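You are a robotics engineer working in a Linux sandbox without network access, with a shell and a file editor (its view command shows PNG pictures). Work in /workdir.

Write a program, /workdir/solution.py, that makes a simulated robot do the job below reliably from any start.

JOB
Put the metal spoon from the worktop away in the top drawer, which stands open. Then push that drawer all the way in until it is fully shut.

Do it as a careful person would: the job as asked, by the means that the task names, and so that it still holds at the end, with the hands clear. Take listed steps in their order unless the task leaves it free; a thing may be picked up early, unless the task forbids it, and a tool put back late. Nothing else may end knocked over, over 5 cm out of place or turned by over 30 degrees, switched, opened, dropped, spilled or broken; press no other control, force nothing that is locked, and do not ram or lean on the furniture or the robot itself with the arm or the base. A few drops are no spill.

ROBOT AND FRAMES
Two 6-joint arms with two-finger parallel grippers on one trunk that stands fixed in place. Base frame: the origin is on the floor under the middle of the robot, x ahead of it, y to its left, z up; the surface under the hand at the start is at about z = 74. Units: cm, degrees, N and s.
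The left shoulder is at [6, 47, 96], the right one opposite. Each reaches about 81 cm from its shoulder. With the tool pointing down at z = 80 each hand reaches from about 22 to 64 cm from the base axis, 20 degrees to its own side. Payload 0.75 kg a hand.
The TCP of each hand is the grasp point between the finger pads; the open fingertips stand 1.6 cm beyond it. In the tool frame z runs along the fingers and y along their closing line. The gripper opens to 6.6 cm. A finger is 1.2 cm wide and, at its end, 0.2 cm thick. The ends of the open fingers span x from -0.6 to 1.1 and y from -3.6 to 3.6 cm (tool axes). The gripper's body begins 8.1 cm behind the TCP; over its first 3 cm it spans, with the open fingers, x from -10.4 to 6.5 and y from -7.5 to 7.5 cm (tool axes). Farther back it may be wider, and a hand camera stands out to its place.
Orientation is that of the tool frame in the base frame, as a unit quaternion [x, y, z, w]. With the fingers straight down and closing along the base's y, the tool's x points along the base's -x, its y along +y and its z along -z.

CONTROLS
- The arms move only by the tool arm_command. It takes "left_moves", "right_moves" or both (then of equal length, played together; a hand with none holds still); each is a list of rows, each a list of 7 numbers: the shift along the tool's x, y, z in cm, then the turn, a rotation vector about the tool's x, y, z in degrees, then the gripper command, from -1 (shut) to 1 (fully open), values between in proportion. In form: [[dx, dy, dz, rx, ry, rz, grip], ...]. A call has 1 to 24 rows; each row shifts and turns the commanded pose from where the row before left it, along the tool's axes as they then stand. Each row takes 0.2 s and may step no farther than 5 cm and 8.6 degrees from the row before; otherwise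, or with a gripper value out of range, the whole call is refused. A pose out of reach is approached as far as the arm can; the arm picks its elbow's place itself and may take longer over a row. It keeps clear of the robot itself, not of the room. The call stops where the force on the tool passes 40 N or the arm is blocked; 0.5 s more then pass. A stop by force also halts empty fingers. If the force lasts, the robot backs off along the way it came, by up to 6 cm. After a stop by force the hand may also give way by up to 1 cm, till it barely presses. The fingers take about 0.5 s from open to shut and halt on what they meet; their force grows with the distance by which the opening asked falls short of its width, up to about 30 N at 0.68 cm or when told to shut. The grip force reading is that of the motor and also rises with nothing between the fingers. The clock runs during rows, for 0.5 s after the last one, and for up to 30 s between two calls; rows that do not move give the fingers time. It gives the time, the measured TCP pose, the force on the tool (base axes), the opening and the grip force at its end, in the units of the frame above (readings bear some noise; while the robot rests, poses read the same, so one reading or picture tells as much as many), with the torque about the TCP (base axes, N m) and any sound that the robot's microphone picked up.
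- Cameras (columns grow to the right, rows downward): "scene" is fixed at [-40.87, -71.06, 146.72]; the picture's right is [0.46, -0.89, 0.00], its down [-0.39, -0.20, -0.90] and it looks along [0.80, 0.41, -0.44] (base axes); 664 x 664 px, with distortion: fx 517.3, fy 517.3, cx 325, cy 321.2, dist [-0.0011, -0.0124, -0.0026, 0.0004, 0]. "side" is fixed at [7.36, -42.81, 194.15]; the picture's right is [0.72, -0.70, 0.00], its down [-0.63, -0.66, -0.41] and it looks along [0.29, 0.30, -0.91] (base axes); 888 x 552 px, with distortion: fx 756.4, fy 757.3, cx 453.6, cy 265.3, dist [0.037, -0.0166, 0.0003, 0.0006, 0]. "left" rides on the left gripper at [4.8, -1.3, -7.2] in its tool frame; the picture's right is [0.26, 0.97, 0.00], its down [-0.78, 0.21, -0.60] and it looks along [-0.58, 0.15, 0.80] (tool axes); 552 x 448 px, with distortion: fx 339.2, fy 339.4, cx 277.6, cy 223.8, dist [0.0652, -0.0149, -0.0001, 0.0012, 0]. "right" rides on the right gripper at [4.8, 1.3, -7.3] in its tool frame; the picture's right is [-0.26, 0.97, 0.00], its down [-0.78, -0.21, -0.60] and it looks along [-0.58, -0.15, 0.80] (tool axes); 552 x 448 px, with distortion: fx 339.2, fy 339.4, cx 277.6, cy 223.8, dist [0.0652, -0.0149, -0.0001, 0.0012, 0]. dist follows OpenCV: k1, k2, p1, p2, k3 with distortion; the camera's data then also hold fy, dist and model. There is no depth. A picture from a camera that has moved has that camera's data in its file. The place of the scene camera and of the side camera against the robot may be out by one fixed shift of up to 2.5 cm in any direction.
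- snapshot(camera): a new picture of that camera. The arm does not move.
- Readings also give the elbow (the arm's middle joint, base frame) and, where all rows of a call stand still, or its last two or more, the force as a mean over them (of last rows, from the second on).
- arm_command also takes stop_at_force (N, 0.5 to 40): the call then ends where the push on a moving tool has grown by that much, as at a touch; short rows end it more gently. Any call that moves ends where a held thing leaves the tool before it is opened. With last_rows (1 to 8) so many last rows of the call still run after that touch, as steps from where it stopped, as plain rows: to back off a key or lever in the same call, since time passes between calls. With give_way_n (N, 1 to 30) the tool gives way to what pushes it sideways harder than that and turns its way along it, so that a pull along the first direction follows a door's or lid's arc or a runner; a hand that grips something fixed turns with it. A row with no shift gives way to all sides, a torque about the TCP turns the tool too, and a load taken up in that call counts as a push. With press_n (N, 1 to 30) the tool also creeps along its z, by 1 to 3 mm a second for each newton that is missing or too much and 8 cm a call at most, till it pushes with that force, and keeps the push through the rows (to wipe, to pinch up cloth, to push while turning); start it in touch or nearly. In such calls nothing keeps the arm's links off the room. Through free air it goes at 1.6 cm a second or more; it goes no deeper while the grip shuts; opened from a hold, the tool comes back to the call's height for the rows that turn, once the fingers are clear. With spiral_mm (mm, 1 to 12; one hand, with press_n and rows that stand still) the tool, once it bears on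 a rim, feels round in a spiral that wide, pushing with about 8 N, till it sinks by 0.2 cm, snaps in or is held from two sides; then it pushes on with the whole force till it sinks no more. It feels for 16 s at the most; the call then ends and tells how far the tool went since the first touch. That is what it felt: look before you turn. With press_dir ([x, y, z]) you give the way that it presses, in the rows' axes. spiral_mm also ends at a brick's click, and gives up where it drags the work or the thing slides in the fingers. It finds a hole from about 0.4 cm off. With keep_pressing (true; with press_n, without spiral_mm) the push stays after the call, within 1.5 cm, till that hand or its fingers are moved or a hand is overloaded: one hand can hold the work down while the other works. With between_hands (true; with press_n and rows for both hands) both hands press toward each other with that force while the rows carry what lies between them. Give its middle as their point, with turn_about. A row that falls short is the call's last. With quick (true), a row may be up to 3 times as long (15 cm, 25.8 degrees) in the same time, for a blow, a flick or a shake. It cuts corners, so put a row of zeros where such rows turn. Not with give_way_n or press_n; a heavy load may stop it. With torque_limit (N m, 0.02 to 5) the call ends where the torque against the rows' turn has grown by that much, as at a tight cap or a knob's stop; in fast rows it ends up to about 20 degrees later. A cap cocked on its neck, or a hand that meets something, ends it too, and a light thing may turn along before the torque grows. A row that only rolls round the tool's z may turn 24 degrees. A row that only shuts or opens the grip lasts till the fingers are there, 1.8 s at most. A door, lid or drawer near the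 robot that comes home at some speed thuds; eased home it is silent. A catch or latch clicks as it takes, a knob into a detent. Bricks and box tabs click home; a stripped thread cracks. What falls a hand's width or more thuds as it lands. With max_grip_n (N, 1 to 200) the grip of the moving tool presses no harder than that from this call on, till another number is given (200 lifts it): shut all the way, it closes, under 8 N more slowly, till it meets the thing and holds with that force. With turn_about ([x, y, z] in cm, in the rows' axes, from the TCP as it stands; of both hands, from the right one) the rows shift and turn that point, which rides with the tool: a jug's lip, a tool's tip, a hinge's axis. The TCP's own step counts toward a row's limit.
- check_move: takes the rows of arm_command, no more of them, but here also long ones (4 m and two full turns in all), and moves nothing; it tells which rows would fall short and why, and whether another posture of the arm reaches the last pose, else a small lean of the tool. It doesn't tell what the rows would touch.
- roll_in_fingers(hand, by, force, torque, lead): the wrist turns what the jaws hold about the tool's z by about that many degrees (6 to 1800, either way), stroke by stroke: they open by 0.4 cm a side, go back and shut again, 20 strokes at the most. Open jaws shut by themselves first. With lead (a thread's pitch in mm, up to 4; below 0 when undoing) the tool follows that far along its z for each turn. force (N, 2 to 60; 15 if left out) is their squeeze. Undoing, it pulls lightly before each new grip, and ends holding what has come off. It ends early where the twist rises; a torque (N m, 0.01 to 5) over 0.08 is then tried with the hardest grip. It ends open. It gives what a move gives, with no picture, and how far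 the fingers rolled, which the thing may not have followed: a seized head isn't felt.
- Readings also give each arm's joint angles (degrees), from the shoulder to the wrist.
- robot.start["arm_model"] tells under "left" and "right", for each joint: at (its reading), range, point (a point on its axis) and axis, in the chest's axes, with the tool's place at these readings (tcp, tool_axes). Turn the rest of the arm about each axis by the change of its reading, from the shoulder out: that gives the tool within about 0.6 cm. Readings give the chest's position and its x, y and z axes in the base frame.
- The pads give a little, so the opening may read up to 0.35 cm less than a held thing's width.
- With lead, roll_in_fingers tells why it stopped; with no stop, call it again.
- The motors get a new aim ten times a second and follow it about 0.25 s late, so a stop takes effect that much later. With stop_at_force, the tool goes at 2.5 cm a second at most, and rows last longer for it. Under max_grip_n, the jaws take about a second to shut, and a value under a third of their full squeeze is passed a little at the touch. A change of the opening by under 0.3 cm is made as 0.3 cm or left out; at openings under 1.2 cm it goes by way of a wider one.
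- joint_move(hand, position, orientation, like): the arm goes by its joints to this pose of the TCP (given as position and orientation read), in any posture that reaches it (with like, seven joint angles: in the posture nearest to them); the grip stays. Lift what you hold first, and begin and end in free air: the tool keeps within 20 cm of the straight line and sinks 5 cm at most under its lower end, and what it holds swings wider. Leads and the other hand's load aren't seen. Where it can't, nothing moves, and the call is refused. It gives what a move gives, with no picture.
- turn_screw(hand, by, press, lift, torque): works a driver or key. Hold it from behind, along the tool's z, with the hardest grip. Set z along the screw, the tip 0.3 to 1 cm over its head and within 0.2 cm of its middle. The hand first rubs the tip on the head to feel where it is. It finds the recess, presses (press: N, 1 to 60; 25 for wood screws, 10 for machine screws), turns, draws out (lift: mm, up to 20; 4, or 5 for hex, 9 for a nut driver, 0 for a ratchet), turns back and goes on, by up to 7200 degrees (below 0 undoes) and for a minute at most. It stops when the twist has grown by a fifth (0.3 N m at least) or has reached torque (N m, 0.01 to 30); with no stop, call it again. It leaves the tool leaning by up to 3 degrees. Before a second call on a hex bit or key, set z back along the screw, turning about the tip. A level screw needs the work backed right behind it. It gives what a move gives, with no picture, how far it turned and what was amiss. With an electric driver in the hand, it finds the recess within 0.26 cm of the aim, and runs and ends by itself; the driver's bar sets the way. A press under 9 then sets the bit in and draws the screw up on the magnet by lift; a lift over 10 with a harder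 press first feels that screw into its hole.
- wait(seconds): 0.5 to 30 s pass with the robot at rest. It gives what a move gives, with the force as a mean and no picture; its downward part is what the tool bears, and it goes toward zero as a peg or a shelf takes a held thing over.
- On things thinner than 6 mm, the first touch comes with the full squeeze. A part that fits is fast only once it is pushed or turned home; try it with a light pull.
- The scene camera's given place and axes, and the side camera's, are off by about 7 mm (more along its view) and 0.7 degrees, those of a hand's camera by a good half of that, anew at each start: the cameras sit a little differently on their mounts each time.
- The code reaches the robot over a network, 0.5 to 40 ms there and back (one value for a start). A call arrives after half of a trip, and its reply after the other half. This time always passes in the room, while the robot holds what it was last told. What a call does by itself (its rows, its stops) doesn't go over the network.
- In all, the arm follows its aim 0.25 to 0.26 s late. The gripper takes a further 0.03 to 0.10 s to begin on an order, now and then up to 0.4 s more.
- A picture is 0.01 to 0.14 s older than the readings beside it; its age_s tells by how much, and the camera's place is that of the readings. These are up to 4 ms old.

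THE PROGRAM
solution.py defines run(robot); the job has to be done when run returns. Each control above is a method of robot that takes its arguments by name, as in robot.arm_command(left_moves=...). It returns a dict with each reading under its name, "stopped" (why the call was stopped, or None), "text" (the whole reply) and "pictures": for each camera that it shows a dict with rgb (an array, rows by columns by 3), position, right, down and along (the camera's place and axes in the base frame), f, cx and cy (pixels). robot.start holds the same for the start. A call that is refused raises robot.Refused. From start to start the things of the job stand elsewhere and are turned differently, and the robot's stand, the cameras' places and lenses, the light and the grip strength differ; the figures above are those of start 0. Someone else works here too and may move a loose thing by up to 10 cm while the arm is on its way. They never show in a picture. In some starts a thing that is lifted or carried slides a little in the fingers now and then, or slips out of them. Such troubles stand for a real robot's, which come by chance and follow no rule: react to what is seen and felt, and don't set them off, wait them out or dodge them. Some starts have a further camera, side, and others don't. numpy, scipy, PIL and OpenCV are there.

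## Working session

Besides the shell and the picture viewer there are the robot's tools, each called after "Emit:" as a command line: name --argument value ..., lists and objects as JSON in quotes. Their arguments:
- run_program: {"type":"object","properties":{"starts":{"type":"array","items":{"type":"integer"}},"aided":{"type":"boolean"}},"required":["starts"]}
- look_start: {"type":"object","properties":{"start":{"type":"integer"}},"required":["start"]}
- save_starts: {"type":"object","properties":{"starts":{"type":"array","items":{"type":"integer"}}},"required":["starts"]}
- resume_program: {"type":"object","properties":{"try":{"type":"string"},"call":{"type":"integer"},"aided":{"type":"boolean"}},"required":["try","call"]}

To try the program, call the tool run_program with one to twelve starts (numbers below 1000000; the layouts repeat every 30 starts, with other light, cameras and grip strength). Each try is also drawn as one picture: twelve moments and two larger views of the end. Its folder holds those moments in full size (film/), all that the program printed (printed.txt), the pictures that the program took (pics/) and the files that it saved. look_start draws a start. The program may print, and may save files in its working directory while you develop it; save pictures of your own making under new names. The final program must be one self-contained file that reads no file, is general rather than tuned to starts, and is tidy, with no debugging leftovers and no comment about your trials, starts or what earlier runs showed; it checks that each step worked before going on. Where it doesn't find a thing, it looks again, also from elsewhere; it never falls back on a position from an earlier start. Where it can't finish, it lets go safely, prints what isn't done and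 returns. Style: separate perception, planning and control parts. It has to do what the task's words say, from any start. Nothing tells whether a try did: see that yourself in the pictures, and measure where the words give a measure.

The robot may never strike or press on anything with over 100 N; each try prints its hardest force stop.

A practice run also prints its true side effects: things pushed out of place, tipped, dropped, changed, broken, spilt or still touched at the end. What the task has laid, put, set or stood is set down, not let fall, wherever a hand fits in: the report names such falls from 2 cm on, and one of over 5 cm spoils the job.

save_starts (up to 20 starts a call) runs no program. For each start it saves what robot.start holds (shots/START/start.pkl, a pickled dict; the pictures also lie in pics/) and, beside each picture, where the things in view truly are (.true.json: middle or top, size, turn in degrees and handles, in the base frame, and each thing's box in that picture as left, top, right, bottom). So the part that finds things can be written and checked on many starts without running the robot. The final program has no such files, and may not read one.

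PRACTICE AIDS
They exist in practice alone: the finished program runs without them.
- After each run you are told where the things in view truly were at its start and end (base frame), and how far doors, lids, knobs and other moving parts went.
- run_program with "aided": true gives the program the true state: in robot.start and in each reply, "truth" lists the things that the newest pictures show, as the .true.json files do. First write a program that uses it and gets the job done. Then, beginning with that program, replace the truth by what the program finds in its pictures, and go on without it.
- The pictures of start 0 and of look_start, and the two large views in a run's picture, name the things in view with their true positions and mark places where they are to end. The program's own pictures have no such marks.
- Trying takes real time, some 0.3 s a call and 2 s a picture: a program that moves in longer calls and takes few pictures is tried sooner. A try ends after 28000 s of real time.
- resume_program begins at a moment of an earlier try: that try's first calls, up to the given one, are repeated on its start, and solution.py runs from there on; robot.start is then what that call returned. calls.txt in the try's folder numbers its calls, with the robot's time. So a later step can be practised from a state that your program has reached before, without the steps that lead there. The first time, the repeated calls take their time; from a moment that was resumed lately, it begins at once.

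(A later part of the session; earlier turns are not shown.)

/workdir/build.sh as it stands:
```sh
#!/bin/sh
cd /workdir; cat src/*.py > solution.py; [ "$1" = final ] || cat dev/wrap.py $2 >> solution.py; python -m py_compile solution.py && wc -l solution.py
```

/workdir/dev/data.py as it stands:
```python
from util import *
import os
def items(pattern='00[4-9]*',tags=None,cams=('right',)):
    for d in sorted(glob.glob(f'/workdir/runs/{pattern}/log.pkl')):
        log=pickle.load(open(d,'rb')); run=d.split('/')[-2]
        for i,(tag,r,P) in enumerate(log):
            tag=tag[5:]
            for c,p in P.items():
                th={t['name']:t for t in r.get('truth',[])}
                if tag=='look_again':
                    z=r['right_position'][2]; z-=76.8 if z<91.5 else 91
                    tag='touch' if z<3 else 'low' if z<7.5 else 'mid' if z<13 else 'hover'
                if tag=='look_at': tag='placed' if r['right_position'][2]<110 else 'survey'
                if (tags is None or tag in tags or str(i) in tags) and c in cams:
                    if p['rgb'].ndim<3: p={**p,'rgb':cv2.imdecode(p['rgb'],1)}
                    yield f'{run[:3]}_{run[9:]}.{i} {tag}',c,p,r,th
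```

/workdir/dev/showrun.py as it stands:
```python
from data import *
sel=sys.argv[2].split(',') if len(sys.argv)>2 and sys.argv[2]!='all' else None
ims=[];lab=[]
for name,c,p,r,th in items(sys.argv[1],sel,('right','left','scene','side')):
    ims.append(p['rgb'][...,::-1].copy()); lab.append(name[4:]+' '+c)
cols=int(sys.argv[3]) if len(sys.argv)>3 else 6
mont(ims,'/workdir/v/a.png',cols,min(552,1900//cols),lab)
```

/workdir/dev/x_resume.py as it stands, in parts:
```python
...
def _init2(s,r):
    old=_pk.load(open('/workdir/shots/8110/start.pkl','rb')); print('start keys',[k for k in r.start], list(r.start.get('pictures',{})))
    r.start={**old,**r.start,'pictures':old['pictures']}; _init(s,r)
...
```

```bash
cd /workdir; tail -3 runs/025_start17/calls.txt; tail -4 runs/025_start17/trace.txt | cut -c1-220; sed -i 's#shots/8110#shots/17#; s#; print(.start keys.*##' dev/x_resume.py; cat dev/x_resume.py; ./build.sh "" dev/x_resume.py
```

```text
311 456.0 s arm_command
312 458.5 s arm_command
313 458.6 s snapshot
pick_up.touch_down.back_off  t=454.9 p=[59.93, -32.18, 96.42] h=28 ln=5 F=[-28.  -8.  -8.] w=2.6 q7=-12 dr=32.0 sp=[58.8, -32.6, 91.9],32.0,14 tub=[62.9, -36.6, 92.7] 
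travel.rise.move             t=456.0 p=[60.07, -32.02, 98.12] h=28 ln=8 F=[ 2.  0. -8.] w=2.6 q7=-12 dr=32.0 sp=[58.8, -32.6, 91.9],32.0,14 tub=[62.9, -36.6, 92.7] 
look_at.travel.move          t=458.5 p=[41.52, -38.29, 118.27] h=14 ln=1 F=[ -1.   1. -10.] w=6.61 q7=-0 dr=32.0 sp=[58.8, -32.6, 91.9],32.0,14 tub=[62.9, -36.6, 92.7] 
    [63] find_spoon [ 60.53 -33.34  91.  ] 31 score=0.62

# ---- dev: fill in what a resumed start lacks
_init=_Robot.__init__
def _init2(s,r):
    old=_pk.load(open('/workdir/shots/17/start.pkl','rb'))
    r.start={**old,**r.start,'pictures':old['pictures']}; _init(s,r)
_Robot.__init__=_init2
1023 solution.py
```

Emit:
resume_program --try "025_start17" --call 312 --aided true

```text
start 17: the program ran to its end; ended at 602 s after 87 calls; force stops 0; side effects: none; picture: runs/028_start17/film.png
truly, at the start (base frame, cm): spoon middle [50.6, -39.6, 91.9], turned 40.0 degrees; top sink unit drawer inside top [61.9, -11.8, 76.8], turned -135.0 degrees; top sink unit drawer middle [57.2, -7.1, 78.7], slid to 32.0 (shut 0.0, open 47.5); tub of dish soap paste middle [66.1, -43.5, 92.7], turned -135.0 degrees
truly, at the end (base frame, cm): spoon middle [67.9, -34.0, 77.7], turned 48.0 degrees; top sink unit drawer middle [79.9, -29.7, 78.7], slid to -0.0 (shut 0.0, open 47.5)
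truly, parts that move: top sink unit drawer slides from 0 (shut) to 475 (open) mm: 320 at the start, 0 to 320 on the way, -0 at the end; second sink unit drawer slides from 0 (shut) to 475 (open) mm: 0 at the start, 0 to 0 on the way, 0 at the end; tap spout turns from 0 (shut) to 60 (open) degrees: 0 at the start, 0 to 0 on the way, 0 at the end; third sink unit drawer slides from 0 (shut) to 475 (open) mm: 0 at the start, 0 to 0 on the way, 0 at the end
The spoon lies in the top drawer, and the drawer is shut.
```

```bash
cd /workdir; sed 's/ q7=[-0-9]* dr=[-0-9.]*//; s/pick_up\.//; s/touch_down\.//; s/  */ /g' runs/028_start17/trace.txt | sed -n '3,64p'; cd dev; python showrun.py '028_start17' all 6
```

```text
 [4] find_unit [ 62.38 -12.9 0. ] -44.8 33.0 support=1526 ratio=0.82
 [5] find_spoon None
 [6] find_spoon None
look_at.travel.move t=467.8 p=[31.46, -51.38, 117.84] h=-10 ln=1 F=[ 9. -1. 11.] w=6.61 sp=[58.8, -32.6, 91.9],32.0,14 tub=[62.9, -36.6, 92.7] 
 [7] find_spoon None
look_at.travel.move t=469.9 p=[36.03, -43.17, 118.12] h=7 ln=0 F=[-12. -1. -14.] w=6.61 sp=[58.8, -32.6, 91.9],32.0,14 tub=[62.9, -36.6, 92.7] 
 [8] find_spoon [ 60.85 -33.58 91. ] 30 score=0.59
approach.travel.move t=472.9 p=[53.81, -37.06, 109.14] h=31 ln=4 F=[-25. -6. -15.] w=6.61 sp=[58.8, -32.6, 91.9],32.0,14 tub=[62.9, -36.6, 92.7] 
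 [9] find_spoon [ 60.02 -32.27 91. ] 30 score=0.56
approach.move t=475.4 p=[56.87, -34.05, 102.44] h=30 ln=3 F=[-10. -4. -1.] w=6.61 sp=[58.8, -32.6, 91.9],32.0,14 tub=[62.9, -36.6, 92.7] 
 [10] find_spoon [ 59.76 -31.77 91. ] 30 score=0.63
approach.move t=478.0 p=[59.91, -31.54, 97.33] h=29 ln=6 F=[-26. -8. -5.] w=6.61 sp=[58.8, -32.6, 91.9],32.0,14 tub=[62.9, -36.6, 92.7] 
 [11] find_spoon [ 59.59 -31.61 91. ] 30 score=0.62
set_opening t=480.1 p=[60.13, -31.43, 97.4] h=29 ln=7 F=[-28. -8. -7.] w=4.31 sp=[58.8, -32.6, 91.9],32.0,14 tub=[62.9, -36.6, 92.7] 
press t=482.3 p=[60.65, -31.28, 96.04] h=29 ln=8 F=[18. 5. 19.] w=4.28 sp=[58.8, -32.6, 91.9],32.0,14 tub=[63.0, -36.6, 92.7] 
press t=484.4 p=[60.64, -31.28, 96.05] h=29 ln=8 F=[-0. -0. 10.] w=4.31 sp=[58.8, -32.6, 91.9],32.0,14 tub=[63.0, -36.6, 92.7] 
ease t=485.2 p=[60.64, -31.27, 96.05] h=29 ln=8 F=[16. 4. 13.] w=4.31 sp=[58.8, -32.6, 91.9],32.0,14 tub=[63.0, -36.6, 92.7] 
set_opening t=486.9 p=[60.6, -31.25, 96.09] h=30 ln=8 F=[-13. -4. -5.] w=6.27 sp=[58.8, -32.6, 91.9],32.0,14 tub=[63.5, -37.4, 92.7] 
move t=487.9 p=[59.46, -31.5, 96.39] h=30 ln=4 F=[-14. -3. -8.] w=6.27 sp=[58.8, -32.6, 91.9],32.0,14 tub=[63.5, -37.4, 92.7] 
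set_opening t=489.2 p=[59.46, -31.52, 96.51] h=30 ln=4 F=[-10. -3. -7.] w=2.77 sp=[58.8, -32.6, 91.9],32.0,14 tub=[63.5, -37.4, 92.7] 
press t=491.4 p=[59.8, -31.47, 96.04] h=30 ln=6 F=[25. 7. 13.] w=2.77 sp=[58.8, -32.6, 91.9],32.0,14 tub=[63.6, -37.4, 92.7] 
press t=493.5 p=[59.8, -31.47, 96.04] h=30 ln=6 F=[6. 2. 7.] w=2.77 sp=[58.8, -32.6, 91.9],32.0,14 tub=[63.6, -37.4, 92.7] 
ease t=494.3 p=[59.63, -31.53, 96.04] h=30 ln=5 F=[-18. -5. -4.] w=2.77 sp=[58.8, -32.6, 91.9],32.0,14 tub=[63.6, -37.4, 92.7] 
set_opening t=495.6 p=[59.59, -31.53, 96.06] h=30 ln=5 F=[-18. -5. -6.] w=4.79 sp=[58.8, -32.6, 91.9],32.0,14 tub=[63.7, -37.5, 92.7] 
move t=496.6 p=[59.64, -31.54, 97.67] h=30 ln=6 F=[-20. -5. -9.] w=4.79 sp=[58.8, -32.6, 91.9],32.0,14 tub=[63.7, -37.5, 92.7] 
set_opening t=497.9 p=[59.7, -31.61, 97.75] h=29 ln=6 F=[-0. 0. -0.] w=2.18 sp=[58.8, -32.6, 91.9],32.0,14 tub=[63.7, -37.5, 92.7] 
press t=500.0 p=[60.12, -31.51, 96.06] h=29 ln=7 F=[24. 8. 15.] w=2.16 sp=[58.8, -32.6, 91.9],32.0,14 tub=[63.7, -37.5, 92.7] 
press t=502.2 p=[60.11, -31.51, 96.07] h=29 ln=7 F=[21. 6. 12.] w=2.18 sp=[58.8, -32.6, 91.9],32.0,14 tub=[63.7, -37.5, 92.7] 
ease t=502.9 p=[59.96, -31.56, 96.07] h=29 ln=6 F=[-19. -6. -8.] w=2.18 sp=[58.8, -32.6, 91.9],32.0,14 tub=[63.6, -37.5, 92.7] 
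set_opening t=504.3 p=[59.98, -31.56, 96.07] h=29 ln=6 F=[15. 4. 6.] w=4.17 sp=[58.8, -32.6, 91.9],32.0,14 tub=[63.6, -37.5, 92.7] 
move t=505.2 p=[59.68, -31.63, 97.73] h=30 ln=6 F=[-15. -5. -8.] w=4.17 sp=[58.8, -32.6, 91.9],32.0,14 tub=[63.6, -37.5, 92.7] 
travel.rise.move t=506.2 p=[59.87, -31.42, 99.44] h=30 ln=8 F=[20. 6. 1.] w=4.17 sp=[58.8, -32.6, 91.9],32.0,14 tub=[63.6, -37.5, 92.7] 
look_at.travel.move t=508.5 p=[41.5, -38.41, 118.03] h=14 ln=1 F=[ 0. 1. -9.] w=6.58 sp=[58.8, -32.6, 91.9],32.0,14 tub=[63.6, -37.5, 92.7] 
 [12] find_spoon [ 59.42 -33.04 91. ] 26 score=0.61
approach.travel.move t=510.9 p=[51.9, -36.51, 110.85] h=26 ln=3 F=[-22. -5. -12.] w=6.58 sp=[58.8, -32.6, 91.9],32.0,14 tub=[63.6, -37.5, 92.7] 
 [13] find_spoon [ 58.91 -33.04 91. ] 32 score=0.63
approach.move t=513.8 p=[56.55, -34.85, 102.07] h=32 ln=1 F=[-22. -5. -6.] w=6.58 sp=[58.8, -32.6, 91.9],32.0,14 tub=[63.6, -37.5, 92.7] 
 [14] find_spoon [ 58.75 -32.72 91. ] 29 score=0.66
approach.move t=516.3 p=[59.1, -32.22, 97.79] h=30 ln=4 F=[-18. -6. -3.] w=6.58 sp=[58.8, -32.6, 91.9],32.0,14 tub=[63.6, -37.5, 92.7] 
 [15] find_spoon [ 59. -31.92 91. ] 31 score=0.62
approach.move t=517.9 p=[59.49, -31.55, 97.0] h=30 ln=6 F=[17. 4. 6.] w=6.58 sp=[58.8, -32.6, 91.9],32.0,14 tub=[63.6, -37.5, 92.7] 
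 [16] find_spoon [ 58.96 -31.82 91. ] 30 score=0.59
set_opening t=520.0 p=[59.47, -31.55, 96.8] h=31 ln=6 F=[-0. 0. -0.] w=4.28 sp=[58.8, -32.6, 91.9],32.0,14 tub=[63.6, -37.5, 92.7] 
press t=522.2 p=[59.75, -31.46, 96.05] h=31 ln=7 F=[16. 5. 12.] w=4.26 sp=[58.8, -32.6, 91.9],32.0,14 tub=[63.7, -37.5, 92.7] 
press t=524.3 p=[59.75, -31.46, 96.04] h=31 ln=7 F=[20. 6. 14.] w=4.26 sp=[58.8, -32.6, 91.9],32.0,14 tub=[63.7, -37.5, 92.7] 
ease t=525.1 p=[59.73, -31.45, 96.06] h=31 ln=7 F=[-2. -1. 3.] w=4.28 sp=[58.8, -32.6, 91.9],32.0,14 tub=[63.7, -37.5, 92.7] 
set_opening t=526.4 p=[59.68, -31.28, 96.05] h=31 ln=7 F=[-1. -1. 2.] w=6.27 sp=[58.8, -32.6, 91.9],32.0,14 tub=[64.2, -38.1, 92.7] 
move t=527.4 p=[59.13, -31.58, 97.55] h=31 ln=6 F=[-22. -6. -7.] w=6.27 sp=[58.8, -32.6, 91.9],32.0,14 tub=[64.2, -38.1, 92.7] 
set_opening t=528.7 p=[59.16, -31.62, 98.09] h=30 ln=6 F=[-26. -7. -8.] w=2.77 sp=[58.8, -32.6, 91.9],32.0,14 tub=[64.2, -38.1, 92.7] 
press t=530.8 p=[59.56, -31.55, 96.21] h=30 ln=6 F=[5. 2. 7.] w=2.77 sp=[58.8, -32.6, 91.9],32.0,14 tub=[64.2, -38.1, 92.7] 
press t=533.0 p=[59.77, -31.41, 94.14] h=31 ln=6 F=[ 6. 3. 10.] w=2.74 sp=[58.8, -32.6, 91.9],32.0,14 tub=[64.3, -38.3, 92.7] 
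press t=535.1 p=[59.8, -31.36, 93.24] h=30 ln=6 F=[6. 2. 8.] w=2.77 sp=[58.8, -32.6, 91.9],32.0,14 tub=[64.6, -38.6, 92.7] 
press t=537.3 p=[59.9, -31.35, 92.66] h=31 ln=6 F=[13. 4. 16.] w=2.74 sp=[58.8, -32.6, 91.9],32.0,14 tub=[64.7, -38.8, 92.7] 
press t=539.4 p=[59.89, -31.35, 92.66] h=31 ln=6 F=[ 6. 3. 12.] w=2.74 sp=[58.8, -32.6, 91.9],32.0,14 tub=[64.7, -38.8, 92.7] 
 [17] find_spoon [ 58.98 -32.08 91. ] 31 score=0.45
ease t=541.1 p=[59.86, -31.34, 92.68] h=31 ln=6 F=[-15. -4. 0.] w=2.77 sp=[58.8, -32.6, 91.9],32.0,14 tub=[64.7, -38.8, 92.7] 
set_opening t=542.5 p=[59.94, -31.47, 92.64] h=30 ln=6 F=[5. 2. 8.] w=0.31 sp=[58.8, -32.6, 91.9],31.0,7 tub=[64.7, -38.8, 92.7] 
carry.move t=544.2 p=[59.89, -31.44, 97.51] h=30 ln=7 F=[ 0. 0. -10.] w=0.34 sp=[58.9, -32.4, 97.4],32.0,34 tub=[64.7, -38.8, 92.7] 
lay_in_drawer.carry.move t=547.8 p=[46.79, -9.22, 101.74] h=46 ln=11 F=[-21. -20. -10.] w=0.34 sp=[46.2, -10.6, 101.6],47.0,30 tub=[64.7, -38.8, 92.7] 
lay_in_drawer.carry.move t=550.4 p=[46.92, -8.56, 87.27] h=45 ln=0 F=[-21. -20. -3.] w=0.34 sp=[46.3, -9.9, 87.5],49.0,41 tub=[64.7, -38.8, 92.7] 
lay_in_drawer.set_down.press t=552.5 p=[47.11, -8.41, 85.31] h=45 ln=0 F=[4. 4. 4.] w=0.34 sp=[46.5, -9.8, 85.5],49.0,41 tub=[64.7, -38.8, 92.7] 
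lay_in_drawer.set_down.press t=554.6 p=[47.12, -8.4, 82.81] h=45 ln=0 F=[4. 4. 5.] w=0.34 sp=[46.5, -9.8, 83.0],49.0,41 tub=[64.7, -38.8, 92.7] 
```

View /workdir/v/a.png

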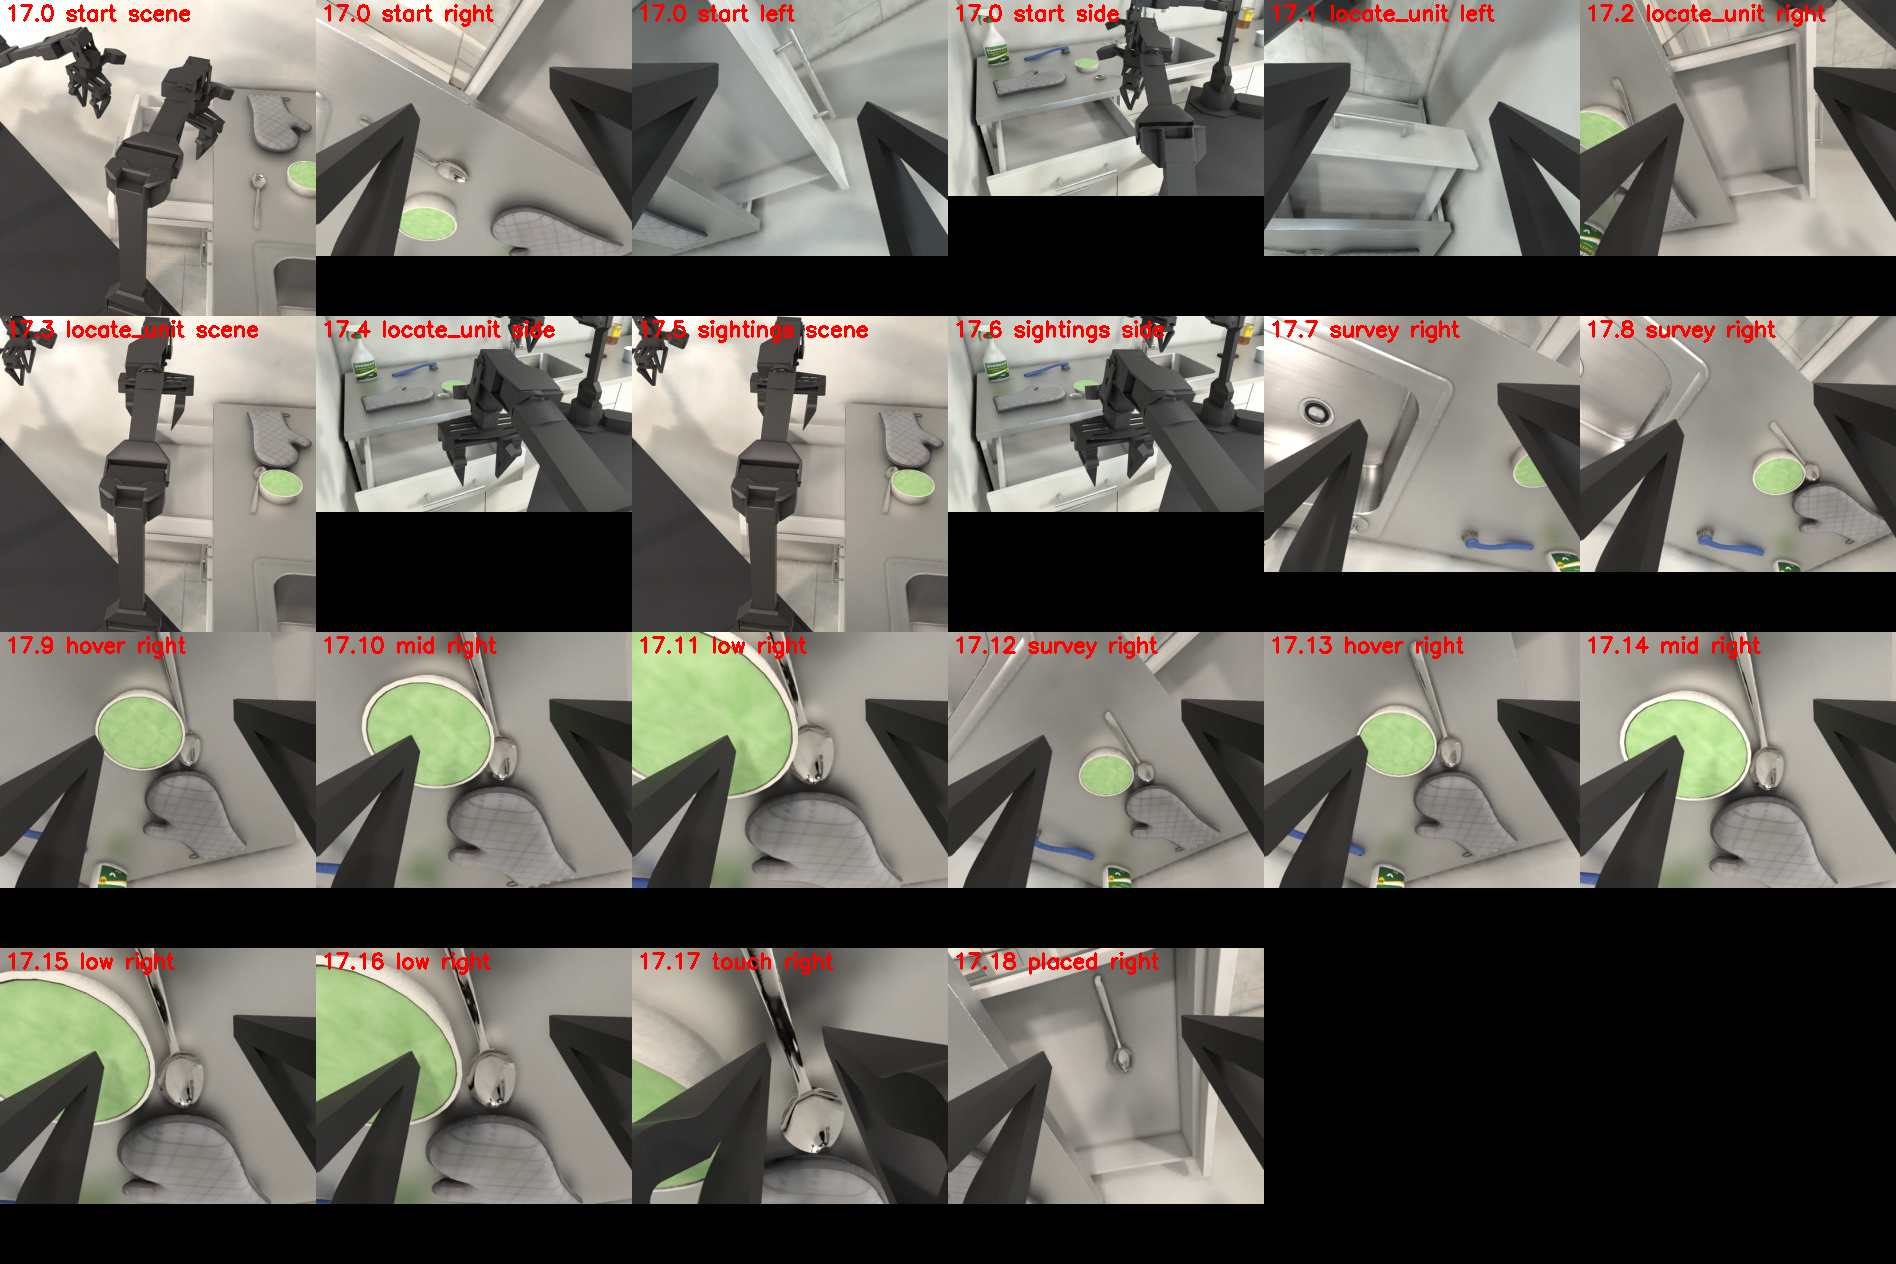

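```bash
cd /workdir; ./build.sh final; sha1sum solution.py; python -m pyflakes solution.py 2>&1 | head; awk 'length>100' solution.py; grep -n 'open(\|truth\|pickle' solution.py; cat src/30_unit.py; sed -n '158,205p' src/70_job.py
```

```text
977 solution.py
8db60003a878806e0402717418f3ad9f47a49edc  solution.py
python3.13: No module named pyflakes
# ------------------------------------------------- perception: the sink unit

class Edge(NamedTuple):
    """A level edge of the unit, running along u (axis 0) or v (axis 1)."""
    axis: int
    offset: float
    z: float
    start: float
    end: float
    slides: bool


UNIT_EDGES = [
    Edge(1, 0, WORKTOP_Z, -50, WORKTOP_END_V, False),
    Edge(1, 0, WORKTOP_UNDER_Z, -50, WORKTOP_END_V, False),
    Edge(0, WORKTOP_END_V, WORKTOP_Z, 0, 45, False),
    Edge(0, SINK_V, WORKTOP_Z, SINK_U + 2, 45, False),
    Edge(1, SINK_U, WORKTOP_Z, SINK_V - 25, SINK_V - 2, False),
    Edge(1, FRONT_U, FRONT_FOOT_Z, -50, -FRONT_HALF, False),
    Edge(1, BAR_U, SECOND_BAR_Z, -BAR_HALF, BAR_HALF, False),
    Edge(1, BAR_U, TOP_BAR_Z, -BAR_HALF, BAR_HALF, True),
    Edge(1, FRONT_U, FRONT_TOP_Z, -FRONT_HALF, FRONT_HALF, True),
    Edge(1, FRONT_BACK_U, FRONT_TOP_Z, -FRONT_HALF, FRONT_HALF, True),
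    Edge(1, FRONT_U, FRONT_FOOT_Z, -FRONT_HALF, FRONT_HALF, True),
    Edge(1, BOX_U, BOX_TOP_Z, -BOX_HALF, BOX_HALF, True),
    Edge(1, BOX_U, BOX_FLOOR_Z, -BOX_HALF, BOX_HALF, True),
] + [Edge(0, side * half, z, BOX_U, BOX_U + 28, True) for side in (-1, 1) for half, z in
     ((BOX_OUTER_HALF, BOX_TOP_Z), (BOX_HALF, BOX_TOP_Z), (BOX_HALF, BOX_FLOOR_Z))]


def misalignment(edges, directions):
    """Angle by which each edge misses the vanishing point of each direction."""
    normals = normalised(np.cross(edges[:, 0], edges[:, 1]))
    middles = normalised(edges.sum(1))
    sine = np.abs(directions @ normals.T) / np.sqrt(1.0001 - (directions @ middles.T) ** 2)
    return np.degrees(sine)


def squareness(edges, frames, tolerance):
    """Share of all edge length that runs along the axes of each frame."""
    length = np.linalg.norm(edges[:, 0] - edges[:, 1], axis=1)
    miss = misalignment(edges, frames).min(-2)
    return np.exp(-0.5 * (miss / tolerance) ** 2) @ length / (length.sum() + 1.0)


def square_up(view, edges, heading):
    """The turn of the camera that sets the room's edges square to the heading."""
    axes, best = level_axes(heading), np.zeros(3)
    steps = np.stack(np.meshgrid(*[np.arange(-6, 7)] * 3), -1).reshape(-1, 3)
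    for step, tolerance in ((view.turn_error / 2, 1.3), (view.turn_error / 10, 0.6)):
        turns = best + steps * step
        frames = axes @ Rotation.from_rotvec(turns, degrees=True).as_matrix()
        prior = 0.006 * ((turns / view.turn_error) ** 2).sum(1)
        best = turns[np.argmax(squareness(edges, frames, tolerance) - prior)]
    return Rotation.from_rotvec(best, degrees=True)


def likely_headings(views, edges):
    """Headings for a unit that faces the robot, from the room's main directions."""
    angles = np.arange(0, 90, 0.5)
    frames = np.array([level_axes(a) for a in angles])
    votes = sum(squareness(e, frames, 1 + v.turn_error / 1.5) / v.turn_error ** 2
                for v, e in zip(views, edges))
    peaks = np.flatnonzero(votes == ndimage.maximum_filter1d(votes, 41, mode="wrap"))
    peaks = peaks[np.argsort(-votes[peaks])[:2]]
    return [h for a in angles[peaks] for h in a + np.arange(-180, 91, 90) if abs(h) < 100]


def edge_support(position, edges, heading, us, vs, openings):
    """Length of the unit's edges that a view bears out, per [u, v, opening]."""
    axes = level_axes(heading)
    runs = misalignment(edges, axes[:2]) < 2.5
    below = (edges[..., 2] < -0.15).all(1)
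    step = us[1] - us[0]
    shifts = np.round(openings / step).astype(int)
    grids = (us[0] + step * np.arange(-shifts.max(), len(us)), vs)
    maps = np.zeros((2, len(grids[0]), len(vs)), np.float32)
    for edge in UNIT_EDGES:
        rays = edges[runs[edge.axis] & below]
        ends = (position + rays * (edge.z - position[2]) / rays[..., 2:]) @ axes.T
        along, across = ends[..., edge.axis], ends[..., 1 - edge.axis].mean(1, keepdims=True)
        overlap = (np.minimum(along.max(1, keepdims=True), grids[edge.axis] + edge.end)
                   - np.maximum(along.min(1, keepdims=True), grids[edge.axis] + edge.start))
        gap = across - grids[1 - edge.axis] - edge.offset
        near = np.exp(-0.5 * (gap / (0.3 + step / 3)) ** 2)
        support = np.minimum(np.maximum(overlap, 0).T @ near, edge.end - edge.start)
        maps[int(edge.slides)] += support.T if edge.axis else support
    rows = np.arange(len(us)) + shifts.max()
    return maps[0][rows][..., None] + maps[1][rows[:, None] - shifts].transpose(0, 2, 1)


def with_play(support, play):
    """Support where the camera may be out by about `play` grid steps."""
    reach = int(np.ceil(2 * play))
    for axis in (0, 1):
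        shifted = (np.roll(support, k, axis) * (1 - 0.04 * (k / play) ** 2)
                   for k in range(-reach, reach + 1))
        support = np.maximum.reduce(list(shifted))
    return support


class UnitFit(NamedTuple):
    """`rival` is the support of the best fit that puts the unit somewhere else."""
    unit: Unit
    views: list
    support: float
    rival: float


def fit_unit(views, edges, heading, centre, span, step, openings):
    """Best place of the unit near `centre`, and the views set right against it."""
    turns = [square_up(v, e, heading) for v, e in zip(views, edges)]
    axes = level_axes(heading)
    us, vs = ((axes @ centre)[:2, None] + np.arange(-span, span + step / 2, step))
    each = [edge_support(v.position, e @ t.as_matrix().T, heading, us, vs, openings)
            for v, e, t in zip(views, edges, turns)]
    total = sum(with_play(s, v.shift_error / step) for s, v in zip(each, views))
    i, j, k = np.unravel_index(np.argmax(total), total.shape)
    distance = np.hypot(us[:, None] - us[i], vs - vs[j])
    others = (distance > 6)[..., None] | (np.abs(openings - openings[k]) > 5)

    places, weights = [], []
    for view, support in zip(views, each):
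        near = support[..., k] * np.maximum(1 - 0.04 * (distance / view.shift_error) ** 2, 0)
        a, b = np.unravel_index(np.argmax(near), near.shape)
        places.append(np.array([us[a], vs[b], 0]) @ axes)
        weights.append(near[a, b] ** 2 + 1e-6)
    weights = np.array(weights)
    origin = np.average(places, 0, weights / [v.shift_error ** 2 for v in views])
    twist = np.average([t.as_rotvec(degrees=True)[2] for t in turns], 0,
                       weights / [v.turn_error ** 2 for v in views])
    righted = [v.placed(v.position + origin - p, t.apply(v.axes))
               for v, t, p in zip(views, turns, places)]
    unit = Unit(origin, heading - twist, openings[k])
    return UnitFit(unit, righted, total[i, j, k], total[others].max(initial=0))


def find_unit(views):
    """The best fit of the unit, with its drawer out, anywhere ahead of the robot."""
    edges = [view.straight_edges() for view in views]
    openings = np.arange(12, FULL_TRAVEL + 1)
    fits = sorted((fit_unit(views, edges, heading, np.array([55.0, 0, 0]), 60, 1.0, openings)
                   for heading in likely_headings(views, edges)), key=lambda fit: -fit.support)
    best = fits[0]
    rival = max([best.rival] + [fit.support for fit in fits[1:]])
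    unit = best.unit
    fine = fit_unit(views, edges, unit.heading, unit.origin, 8, 0.5,
                    unit.opening + np.arange(-3, 3.1, 0.5))
    return fine._replace(support=best.support, rival=rival)


            else:
                corrections += 1
        return None

    def touch_down(self, surface_z):
        """Stand the fingertips on the surface, on both sides of the handle.

        Held up by a close neighbour, they ease it aside a little and go in again, narrower.
        """
        arm, hover = self.arm, self.arm.pose
        for opening in GRASP_OPENINGS:
            arm.set_opening(opening)
            arm.press(arm.axes[:, 2], 5, 7)
            if arm.lowest_tip < surface_z + 0.7:
                return True
            arm.ease()
            arm.set_opening(opening + 2)
            arm.move(hover._replace(position=hover.behind(1)), step=1.5)
        return False

    def pick_up(self, spoon, slant):
        """True once the spoon is held by its handle, clear of the worktop."""
        arm = self.arm
        spoon = self.approach(spoon, slant)
        if spoon is None or not self.touch_down(spoon.middle[2]):
            return False
        seen = self.look_again(spoon)
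        if seen and seen.score >= LIKENESS_FAR:  # else a finger may be hiding the bowl
            spoon = seen
        if (grip_error(arm.pose, spoon) > [2.8, 1.4, 28]).any():
            return False
        arm.ease()
        arm.set_opening(0)
        if not EMPTY_WIDTH <= arm.width <= 2 * max(HANDLE_HALF):
            arm.set_opening(RELEASE_OPENING)
            return False
        self.has_spoon = True
        arm.forget_events()
        return self.carry(self.plan.above(arm.pose), step=1.5)

    def lay_in_drawer(self, from_drawer):
        """True if the spoon stayed in the fingers until it lay on the drawer's floor."""
        plan, unit = self.plan, self.unit
        way = [] if from_drawer else [plan.before_edge(unit)]
        return (self.carry(*way, plan.over_drawer(unit, CLEAR_Z - 1), step=2.0)
                and self.carry(plan.over_drawer(unit, BOX_FLOOR_Z + SPOON_HALF + 1), step=1.5)
                and self.set_down(BOX_FLOOR_Z))
```

Emit:
run_program --starts '[9000,9001,9002,9003,9004,9005,9006,9007,9008,9009,9010,9011]'

```text
start 9000: the program ran to its end; ended at 99 s after 51 calls; force stops 0; side effects: none; picture: runs/029_start9000/film.png
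truly, at the start (base frame, cm): spoon middle [49.6, -40.2, 91.9], turned 140.0 degrees; top sink unit drawer inside top [58.4, -15.3, 76.8], turned -135.0 degrees; top sink unit drawer middle [53.7, -10.6, 78.7], slid to 32.0 (shut 0.0, open 47.5); tub of dish soap paste middle [63.5, -55.3, 92.7], turned -135.0 degrees; oven glove middle [78.7, -24.8, 92.4], turned -130.0 degrees
truly, at the end (base frame, cm): spoon middle [63.8, -39.9, 77.7], turned 24.0 degrees; top sink unit drawer middle [76.3, -33.3, 78.7], slid to -0.0 (shut 0.0, open 47.5)
truly, parts that move: top sink unit drawer slides from 0 (shut) to 475 (open) mm: 320 at the start, 0 to 320 on the way, -0 at the end; second sink unit drawer slides from 0 (shut) to 475 (open) mm: 0 at the start, 0 to 0 on the way, 0 at the end; third sink unit drawer slides from 0 (shut) to 475 (open) mm: 0 at the start, 0 to 0 on the way, 0 at the end
The spoon lies in the top drawer, and the drawer is shut.

start 9001: the program ran to its end; ended at 108 s after 53 calls; force stops 0; side effects: none; picture: runs/029_start9001/film.png
truly, at the start (base frame, cm): spoon middle [48.6, -36.1, 91.9], turned -168.0 degrees; top sink unit drawer inside top [61.9, -11.8, 76.8], turned -135.0 degrees; top sink unit drawer middle [57.2, -7.1, 78.7], slid to 32.0 (shut 0.0, open 47.5)
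truly, at the end (base frame, cm): spoon middle [66.9, -35.2, 77.7], turned 45.0 degrees; top sink unit drawer middle [79.9, -29.7, 78.7], slid to -0.0 (shut 0.0, open 47.5)
truly, parts that move: top sink unit drawer slides from 0 (shut) to 475 (open) mm: 320 at the start, 0 to 323.5 on the way, -0 at the end; second sink unit drawer slides from 0 (shut) to 475 (open) mm: 0 at the start, 0 to 0 on the way, 0 at the end; third sink unit drawer slides from 0 (shut) to 475 (open) mm: 0 at the start, 0 to 0 on the way, 0 at the end
The spoon lies in the top drawer, and the drawer is shut.

start 9002: the program ran to its end; ended at 107 s after 56 calls; force stops 0; side effects: none; picture: runs/029_start9002/film.png
truly, at the start (base frame, cm): spoon middle [41.0, -49.2, 91.9], turned 123.0 degrees; top sink unit drawer inside top [58.4, -15.3, 76.8], turned -135.0 degrees; top sink unit drawer middle [53.7, -10.6, 78.7], slid to 32.0 (shut 0.0, open 47.5); tub of dish soap paste middle [64.3, -48.7, 92.7], turned -135.0 degrees
truly, at the end (base frame, cm): spoon middle [65.2, -36.5, 77.7], turned 43.0 degrees; top sink unit drawer middle [76.3, -33.3, 78.7], slid to -0.0 (shut 0.0, open 47.5)
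truly, parts that move: top sink unit drawer slides from 0 (shut) to 475 (open) mm: 320 at the start, -0 to 320 on the way, -0 at the end; second sink unit drawer slides from 0 (shut) to 475 (open) mm: 0 at the start, 0 to 0 on the way, 0 at the end; third sink unit drawer slides from 0 (shut) to 475 (open) mm: 0 at the start, 0 to 0 on the way, 0 at the end
The spoon lies in the top drawer, and the drawer is shut.

start 9003: the program ran to its end; ended at 102 s after 51 calls; force stops 0; side effects: none; picture: runs/029_start9003/film.png
truly, at the start (base frame, cm): spoon middle [52.2, -36.3, 91.9], turned -133.0 degrees; top sink unit drawer inside top [58.4, -15.3, 76.8], turned -135.0 degrees; top sink unit drawer middle [53.7, -10.6, 78.7], slid to 32.0 (shut 0.0, open 47.5); tub of dish soap paste middle [64.6, -49.0, 92.7], turned -135.0 degrees; oven glove middle [78.7, -24.8, 92.4], turned -130.0 degrees
truly, at the end (base frame, cm): spoon middle [66.2, -35.4, 77.7], turned 51.0 degrees; top sink unit drawer middle [76.3, -33.3, 78.7], slid to -0.0 (shut 0.0, open 47.5)
truly, parts that move: top sink unit drawer slides from 0 (shut) to 475 (open) mm: 320 at the start, 0 to 320 on the way, -0 at the end; second sink unit drawer slides from 0 (shut) to 475 (open) mm: 0 at the start, 0 to 0 on the way, 0 at the end; third sink unit drawer slides from 0 (shut) to 475 (open) mm: 0 at the start, 0 to 0 on the way, 0 at the end
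The spoon lies in the top drawer, and the drawer is shut.

start 9004: the program ran to its end; ended at 100 s after 52 calls; force stops 0; side effects: none; picture: runs/029_start9004/film.png
truly, at the start (base frame, cm): spoon middle [42.7, -46.5, 91.9], turned 10.0 degrees; top sink unit drawer inside top [58.4, -15.3, 76.8], turned -135.0 degrees; top sink unit drawer middle [53.7, -10.6, 78.7], slid to 32.0 (shut 0.0, open 47.5)
truly, at the end (base frame, cm): spoon middle [65.6, -36.1, 77.7], turned 46.0 degrees; top sink unit drawer middle [76.3, -33.3, 78.7], slid to -0.0 (shut 0.0, open 47.5)
truly, parts that move: top sink unit drawer slides from 0 (shut) to 475 (open) mm: 320 at the start, -0 to 320 on the way, -0 at the end; second sink unit drawer slides from 0 (shut) to 475 (open) mm: 0 at the start, 0 to 0 on the way, 0 at the end; third sink unit drawer slides from 0 (shut) to 475 (open) mm: 0 at the start, 0 to 0 on the way, 0 at the end
The spoon lies in the top drawer, and the drawer is shut.

start 9005: the program ran to its end; ended at 107 s after 60 calls; force stops 0; side effects: none; picture: runs/029_start9005/film.png
truly, at the start (base frame, cm): spoon middle [48.7, -48.6, 91.9], turned 6.0 degrees; top sink unit drawer inside top [58.4, -15.3, 76.8], turned -135.0 degrees; top sink unit drawer middle [53.7, -10.6, 78.7], slid to 32.0 (shut 0.0, open 47.5)
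truly, at the end (base frame, cm): spoon middle [66.3, -34.2, 77.7], turned 42.0 degrees; top sink unit drawer middle [76.3, -33.3, 78.7], slid to -0.0 (shut 0.0, open 47.5)
truly, parts that move: top sink unit drawer slides from 0 (shut) to 475 (open) mm: 320 at the start, -0 to 320 on the way, -0 at the end; second sink unit drawer slides from 0 (shut) to 475 (open) mm: 0 at the start, 0 to 0 on the way, 0 at the end; third sink unit drawer slides from 0 (shut) to 475 (open) mm: 0 at the start, 0 to 0 on the way, 0 at the end
The spoon lies in the top drawer, and the drawer is shut.

start 9006: the program ran to its end; ended at 126 s after 65 calls; force stops 0; side effects: none; picture: runs/029_start9006/film.png
truly, at the start (base frame, cm): spoon middle [49.6, -40.4, 91.9], turned -100.0 degrees; top sink unit drawer inside top [58.4, -15.3, 76.8], turned -135.0 degrees; top sink unit drawer middle [53.7, -10.6, 78.7], slid to 32.0 (shut 0.0, open 47.5); tub of dish soap paste middle [62.6, -56.1, 92.7], turned -135.0 degrees; oven glove middle [78.7, -24.8, 92.4], turned -130.0 degrees
truly, at the end (base frame, cm): spoon middle [67.3, -34.0, 77.7], turned 70.0 degrees; top sink unit drawer middle [76.3, -33.3, 78.7], slid to -0.0 (shut 0.0, open 47.5)
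truly, parts that move: top sink unit drawer slides from 0 (shut) to 475 (open) mm: 320 at the start, 0 to 320.1 on the way, -0 at the end; tap spout turns from 0 (shut) to 60 (open) degrees: 0 at the start, 0 to 0 on the way, 0 at the end; second sink unit drawer slides from 0 (shut) to 475 (open) mm: 0 at the start, 0 to 0 on the way, 0 at the end; third sink unit drawer slides from 0 (shut) to 475 (open) mm: 0 at the start, 0 to 0 on the way, 0 at the end
The spoon lies in the top drawer, and the drawer is shut.

start 9007: the program ran to its end; ended at 94 s after 51 calls; force stops 0; side effects: none; picture: runs/029_start9007/film.png
truly, at the start (base frame, cm): spoon middle [45.7, -46.0, 91.9], turned 140.0 degrees; top sink unit drawer inside top [58.4, -15.3, 76.8], turned -135.0 degrees; top sink unit drawer middle [53.7, -10.6, 78.7], slid to 32.0 (shut 0.0, open 47.5)
truly, at the end (base frame, cm): spoon middle [66.8, -35.6, 77.7], turned 42.0 degrees; top sink unit drawer middle [76.3, -33.3, 78.7], slid to -0.0 (shut 0.0, open 47.5)
truly, parts that move: top sink unit drawer slides from 0 (shut) to 475 (open) mm: 320 at the start, 0 to 320 on the way, -0 at the end; second sink unit drawer slides from 0 (shut) to 475 (open) mm: 0 at the start, 0 to 0 on the way, 0 at the end; third sink unit drawer slides from 0 (shut) to 475 (open) mm: 0 at the start, 0 to 0 on the way, 0 at the end
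The spoon lies in the top drawer, and the drawer is shut.

start 9008: the program ran to its end; ended at 114 s after 61 calls; force stops 0; side effects: none; picture: runs/029_start9008/film.png
truly, at the start (base frame, cm): spoon middle [49.8, -38.6, 91.9], turned 137.0 degrees; top sink unit drawer inside top [58.4, -15.3, 76.8], turned -135.0 degrees; top sink unit drawer middle [53.7, -10.6, 78.7], slid to 32.0 (shut 0.0, open 47.5)
truly, at the end (base frame, cm): spoon middle [65.4, -35.6, 77.7], turned 43.0 degrees; top sink unit drawer middle [76.3, -33.3, 78.7], slid to -0.0 (shut 0.0, open 47.5)
truly, parts that move: top sink unit drawer slides from 0 (shut) to 475 (open) mm: 320 at the start, 0 to 320 on the way, -0 at the end; tap spout turns from 0 (shut) to 60 (open) degrees: 0 at the start, 0 to 0 on the way, 0 at the end; second sink unit drawer slides from 0 (shut) to 475 (open) mm: 0 at the start, 0 to 0 on the way, 0 at the end; third sink unit drawer slides from 0 (shut) to 475 (open) mm: 0 at the start, 0 to 0 on the way, 0 at the end
The spoon lies in the top drawer, and the drawer is shut.

start 9009: the program ran to its end; ended at 103 s after 51 calls; force stops 0; side effects: none; picture: runs/029_start9009/film.png
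truly, at the start (base frame, cm): spoon middle [58.1, -33.5, 91.9], turned 96.0 degrees; top sink unit drawer inside top [61.9, -11.8, 76.8], turned -135.0 degrees; top sink unit drawer middle [57.2, -7.1, 78.7], slid to 32.0 (shut 0.0, open 47.5); tap spout middle [47.9, -93.5, 118.2], turned to 0.0 degrees (shut 0.0, open 60.0); tap lever middle [49.2, -103.2, 98.2], turned to 0.0 degrees (shut 0.0, open 40.0); plug middle [66.5, -85.2, 92.6], turned -135.0 degrees
truly, at the end (base frame, cm): spoon middle [69.6, -32.2, 77.7], turned 44.0 degrees; top sink unit drawer middle [79.9, -29.7, 78.7], slid to -0.0 (shut 0.0, open 47.5)
truly, parts that move: top sink unit drawer slides from 0 (shut) to 475 (open) mm: 320 at the start, 0 to 320 on the way, -0 at the end; tap spout turns from 0 (shut) to 60 (open) degrees: 0 at the start, 0 to 0 on the way, 0 at the end; tap lever turns from 0 (shut) to 40 (open) degrees: 0 at the start, 0 to 0 on the way, 0 at the end; second sink unit drawer slides from 0 (shut) to 475 (open) mm: 0 at the start, 0 to 0 on the way, 0 at the end; third sink unit drawer slides from 0 (shut) to 475 (open) mm: 0 at the start, 0 to 0 on the way, 0 at the end
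The spoon lies in the top drawer, and the drawer is shut.

start 9010: the program ran to its end; ended at 106 s after 60 calls; force stops 0; side effects: none; picture: runs/029_start9010/film.png
truly, at the start (base frame, cm): spoon middle [48.9, -46.7, 91.9], turned 61.0 degrees; top sink unit drawer inside top [58.4, -15.3, 76.8], turned -135.0 degrees; top sink unit drawer middle [53.7, -10.6, 78.7], slid to 32.0 (shut 0.0, open 47.5); tub of dish soap paste middle [64.1, -48.5, 92.7], turned -135.0 degrees; oven glove middle [78.7, -24.8, 92.4], turned -130.0 degrees
truly, at the end (base frame, cm): spoon middle [66.3, -35.0, 77.7], turned 44.0 degrees; top sink unit drawer middle [76.3, -33.3, 78.7], slid to -0.0 (shut 0.0, open 47.5)
truly, parts that move: top sink unit drawer slides from 0 (shut) to 475 (open) mm: 320 at the start, -0 to 320 on the way, -0 at the end; second sink unit drawer slides from 0 (shut) to 475 (open) mm: 0 at the start, 0 to 0 on the way, 0 at the end; tap spout turns from 0 (shut) to 60 (open) degrees: 0 at the start, 0 to 0 on the way, 0 at the end; third sink unit drawer slides from 0 (shut) to 475 (open) mm: 0 at the start, 0 to 0 on the way, 0 at the end
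The spoon lies in the top drawer, and the drawer is shut.

start 9011: the program ran to its end; ended at 113 s after 59 calls; force stops 0; side effects: none; picture: runs/029_start9011/film.png
truly, at the start (base frame, cm): spoon middle [55.4, -41.6, 91.9], turned 113.0 degrees; top sink unit drawer inside top [58.4, -15.3, 76.8], turned -135.0 degrees; top sink unit drawer middle [53.7, -10.6, 78.7], slid to 32.0 (shut 0.0, open 47.5); tap spout middle [44.4, -97.0, 118.2], turned to 0.0 degrees (shut 0.0, open 60.0)
truly, at the end (base frame, cm): spoon middle [66.4, -35.3, 77.7], turned 41.0 degrees; top sink unit drawer middle [76.3, -33.3, 78.7], slid to -0.0 (shut 0.0, open 47.5)
truly, parts that move: top sink unit drawer slides from 0 (shut) to 475 (open) mm: 320 at the start, -0 to 320 on the way, -0 at the end; tap spout turns from 0 (shut) to 60 (open) degrees: 0 at the start, 0 to 0 on the way, 0 at the end; second sink unit drawer slides from 0 (shut) to 475 (open) mm: 0 at the start, 0 to 0 on the way, 0 at the end; third sink unit drawer slides from 0 (shut) to 475 (open) mm: 0 at the start, 0 to 0 on the way, 0 at the end
The spoon lies in the top drawer, and the drawer is shut.
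```

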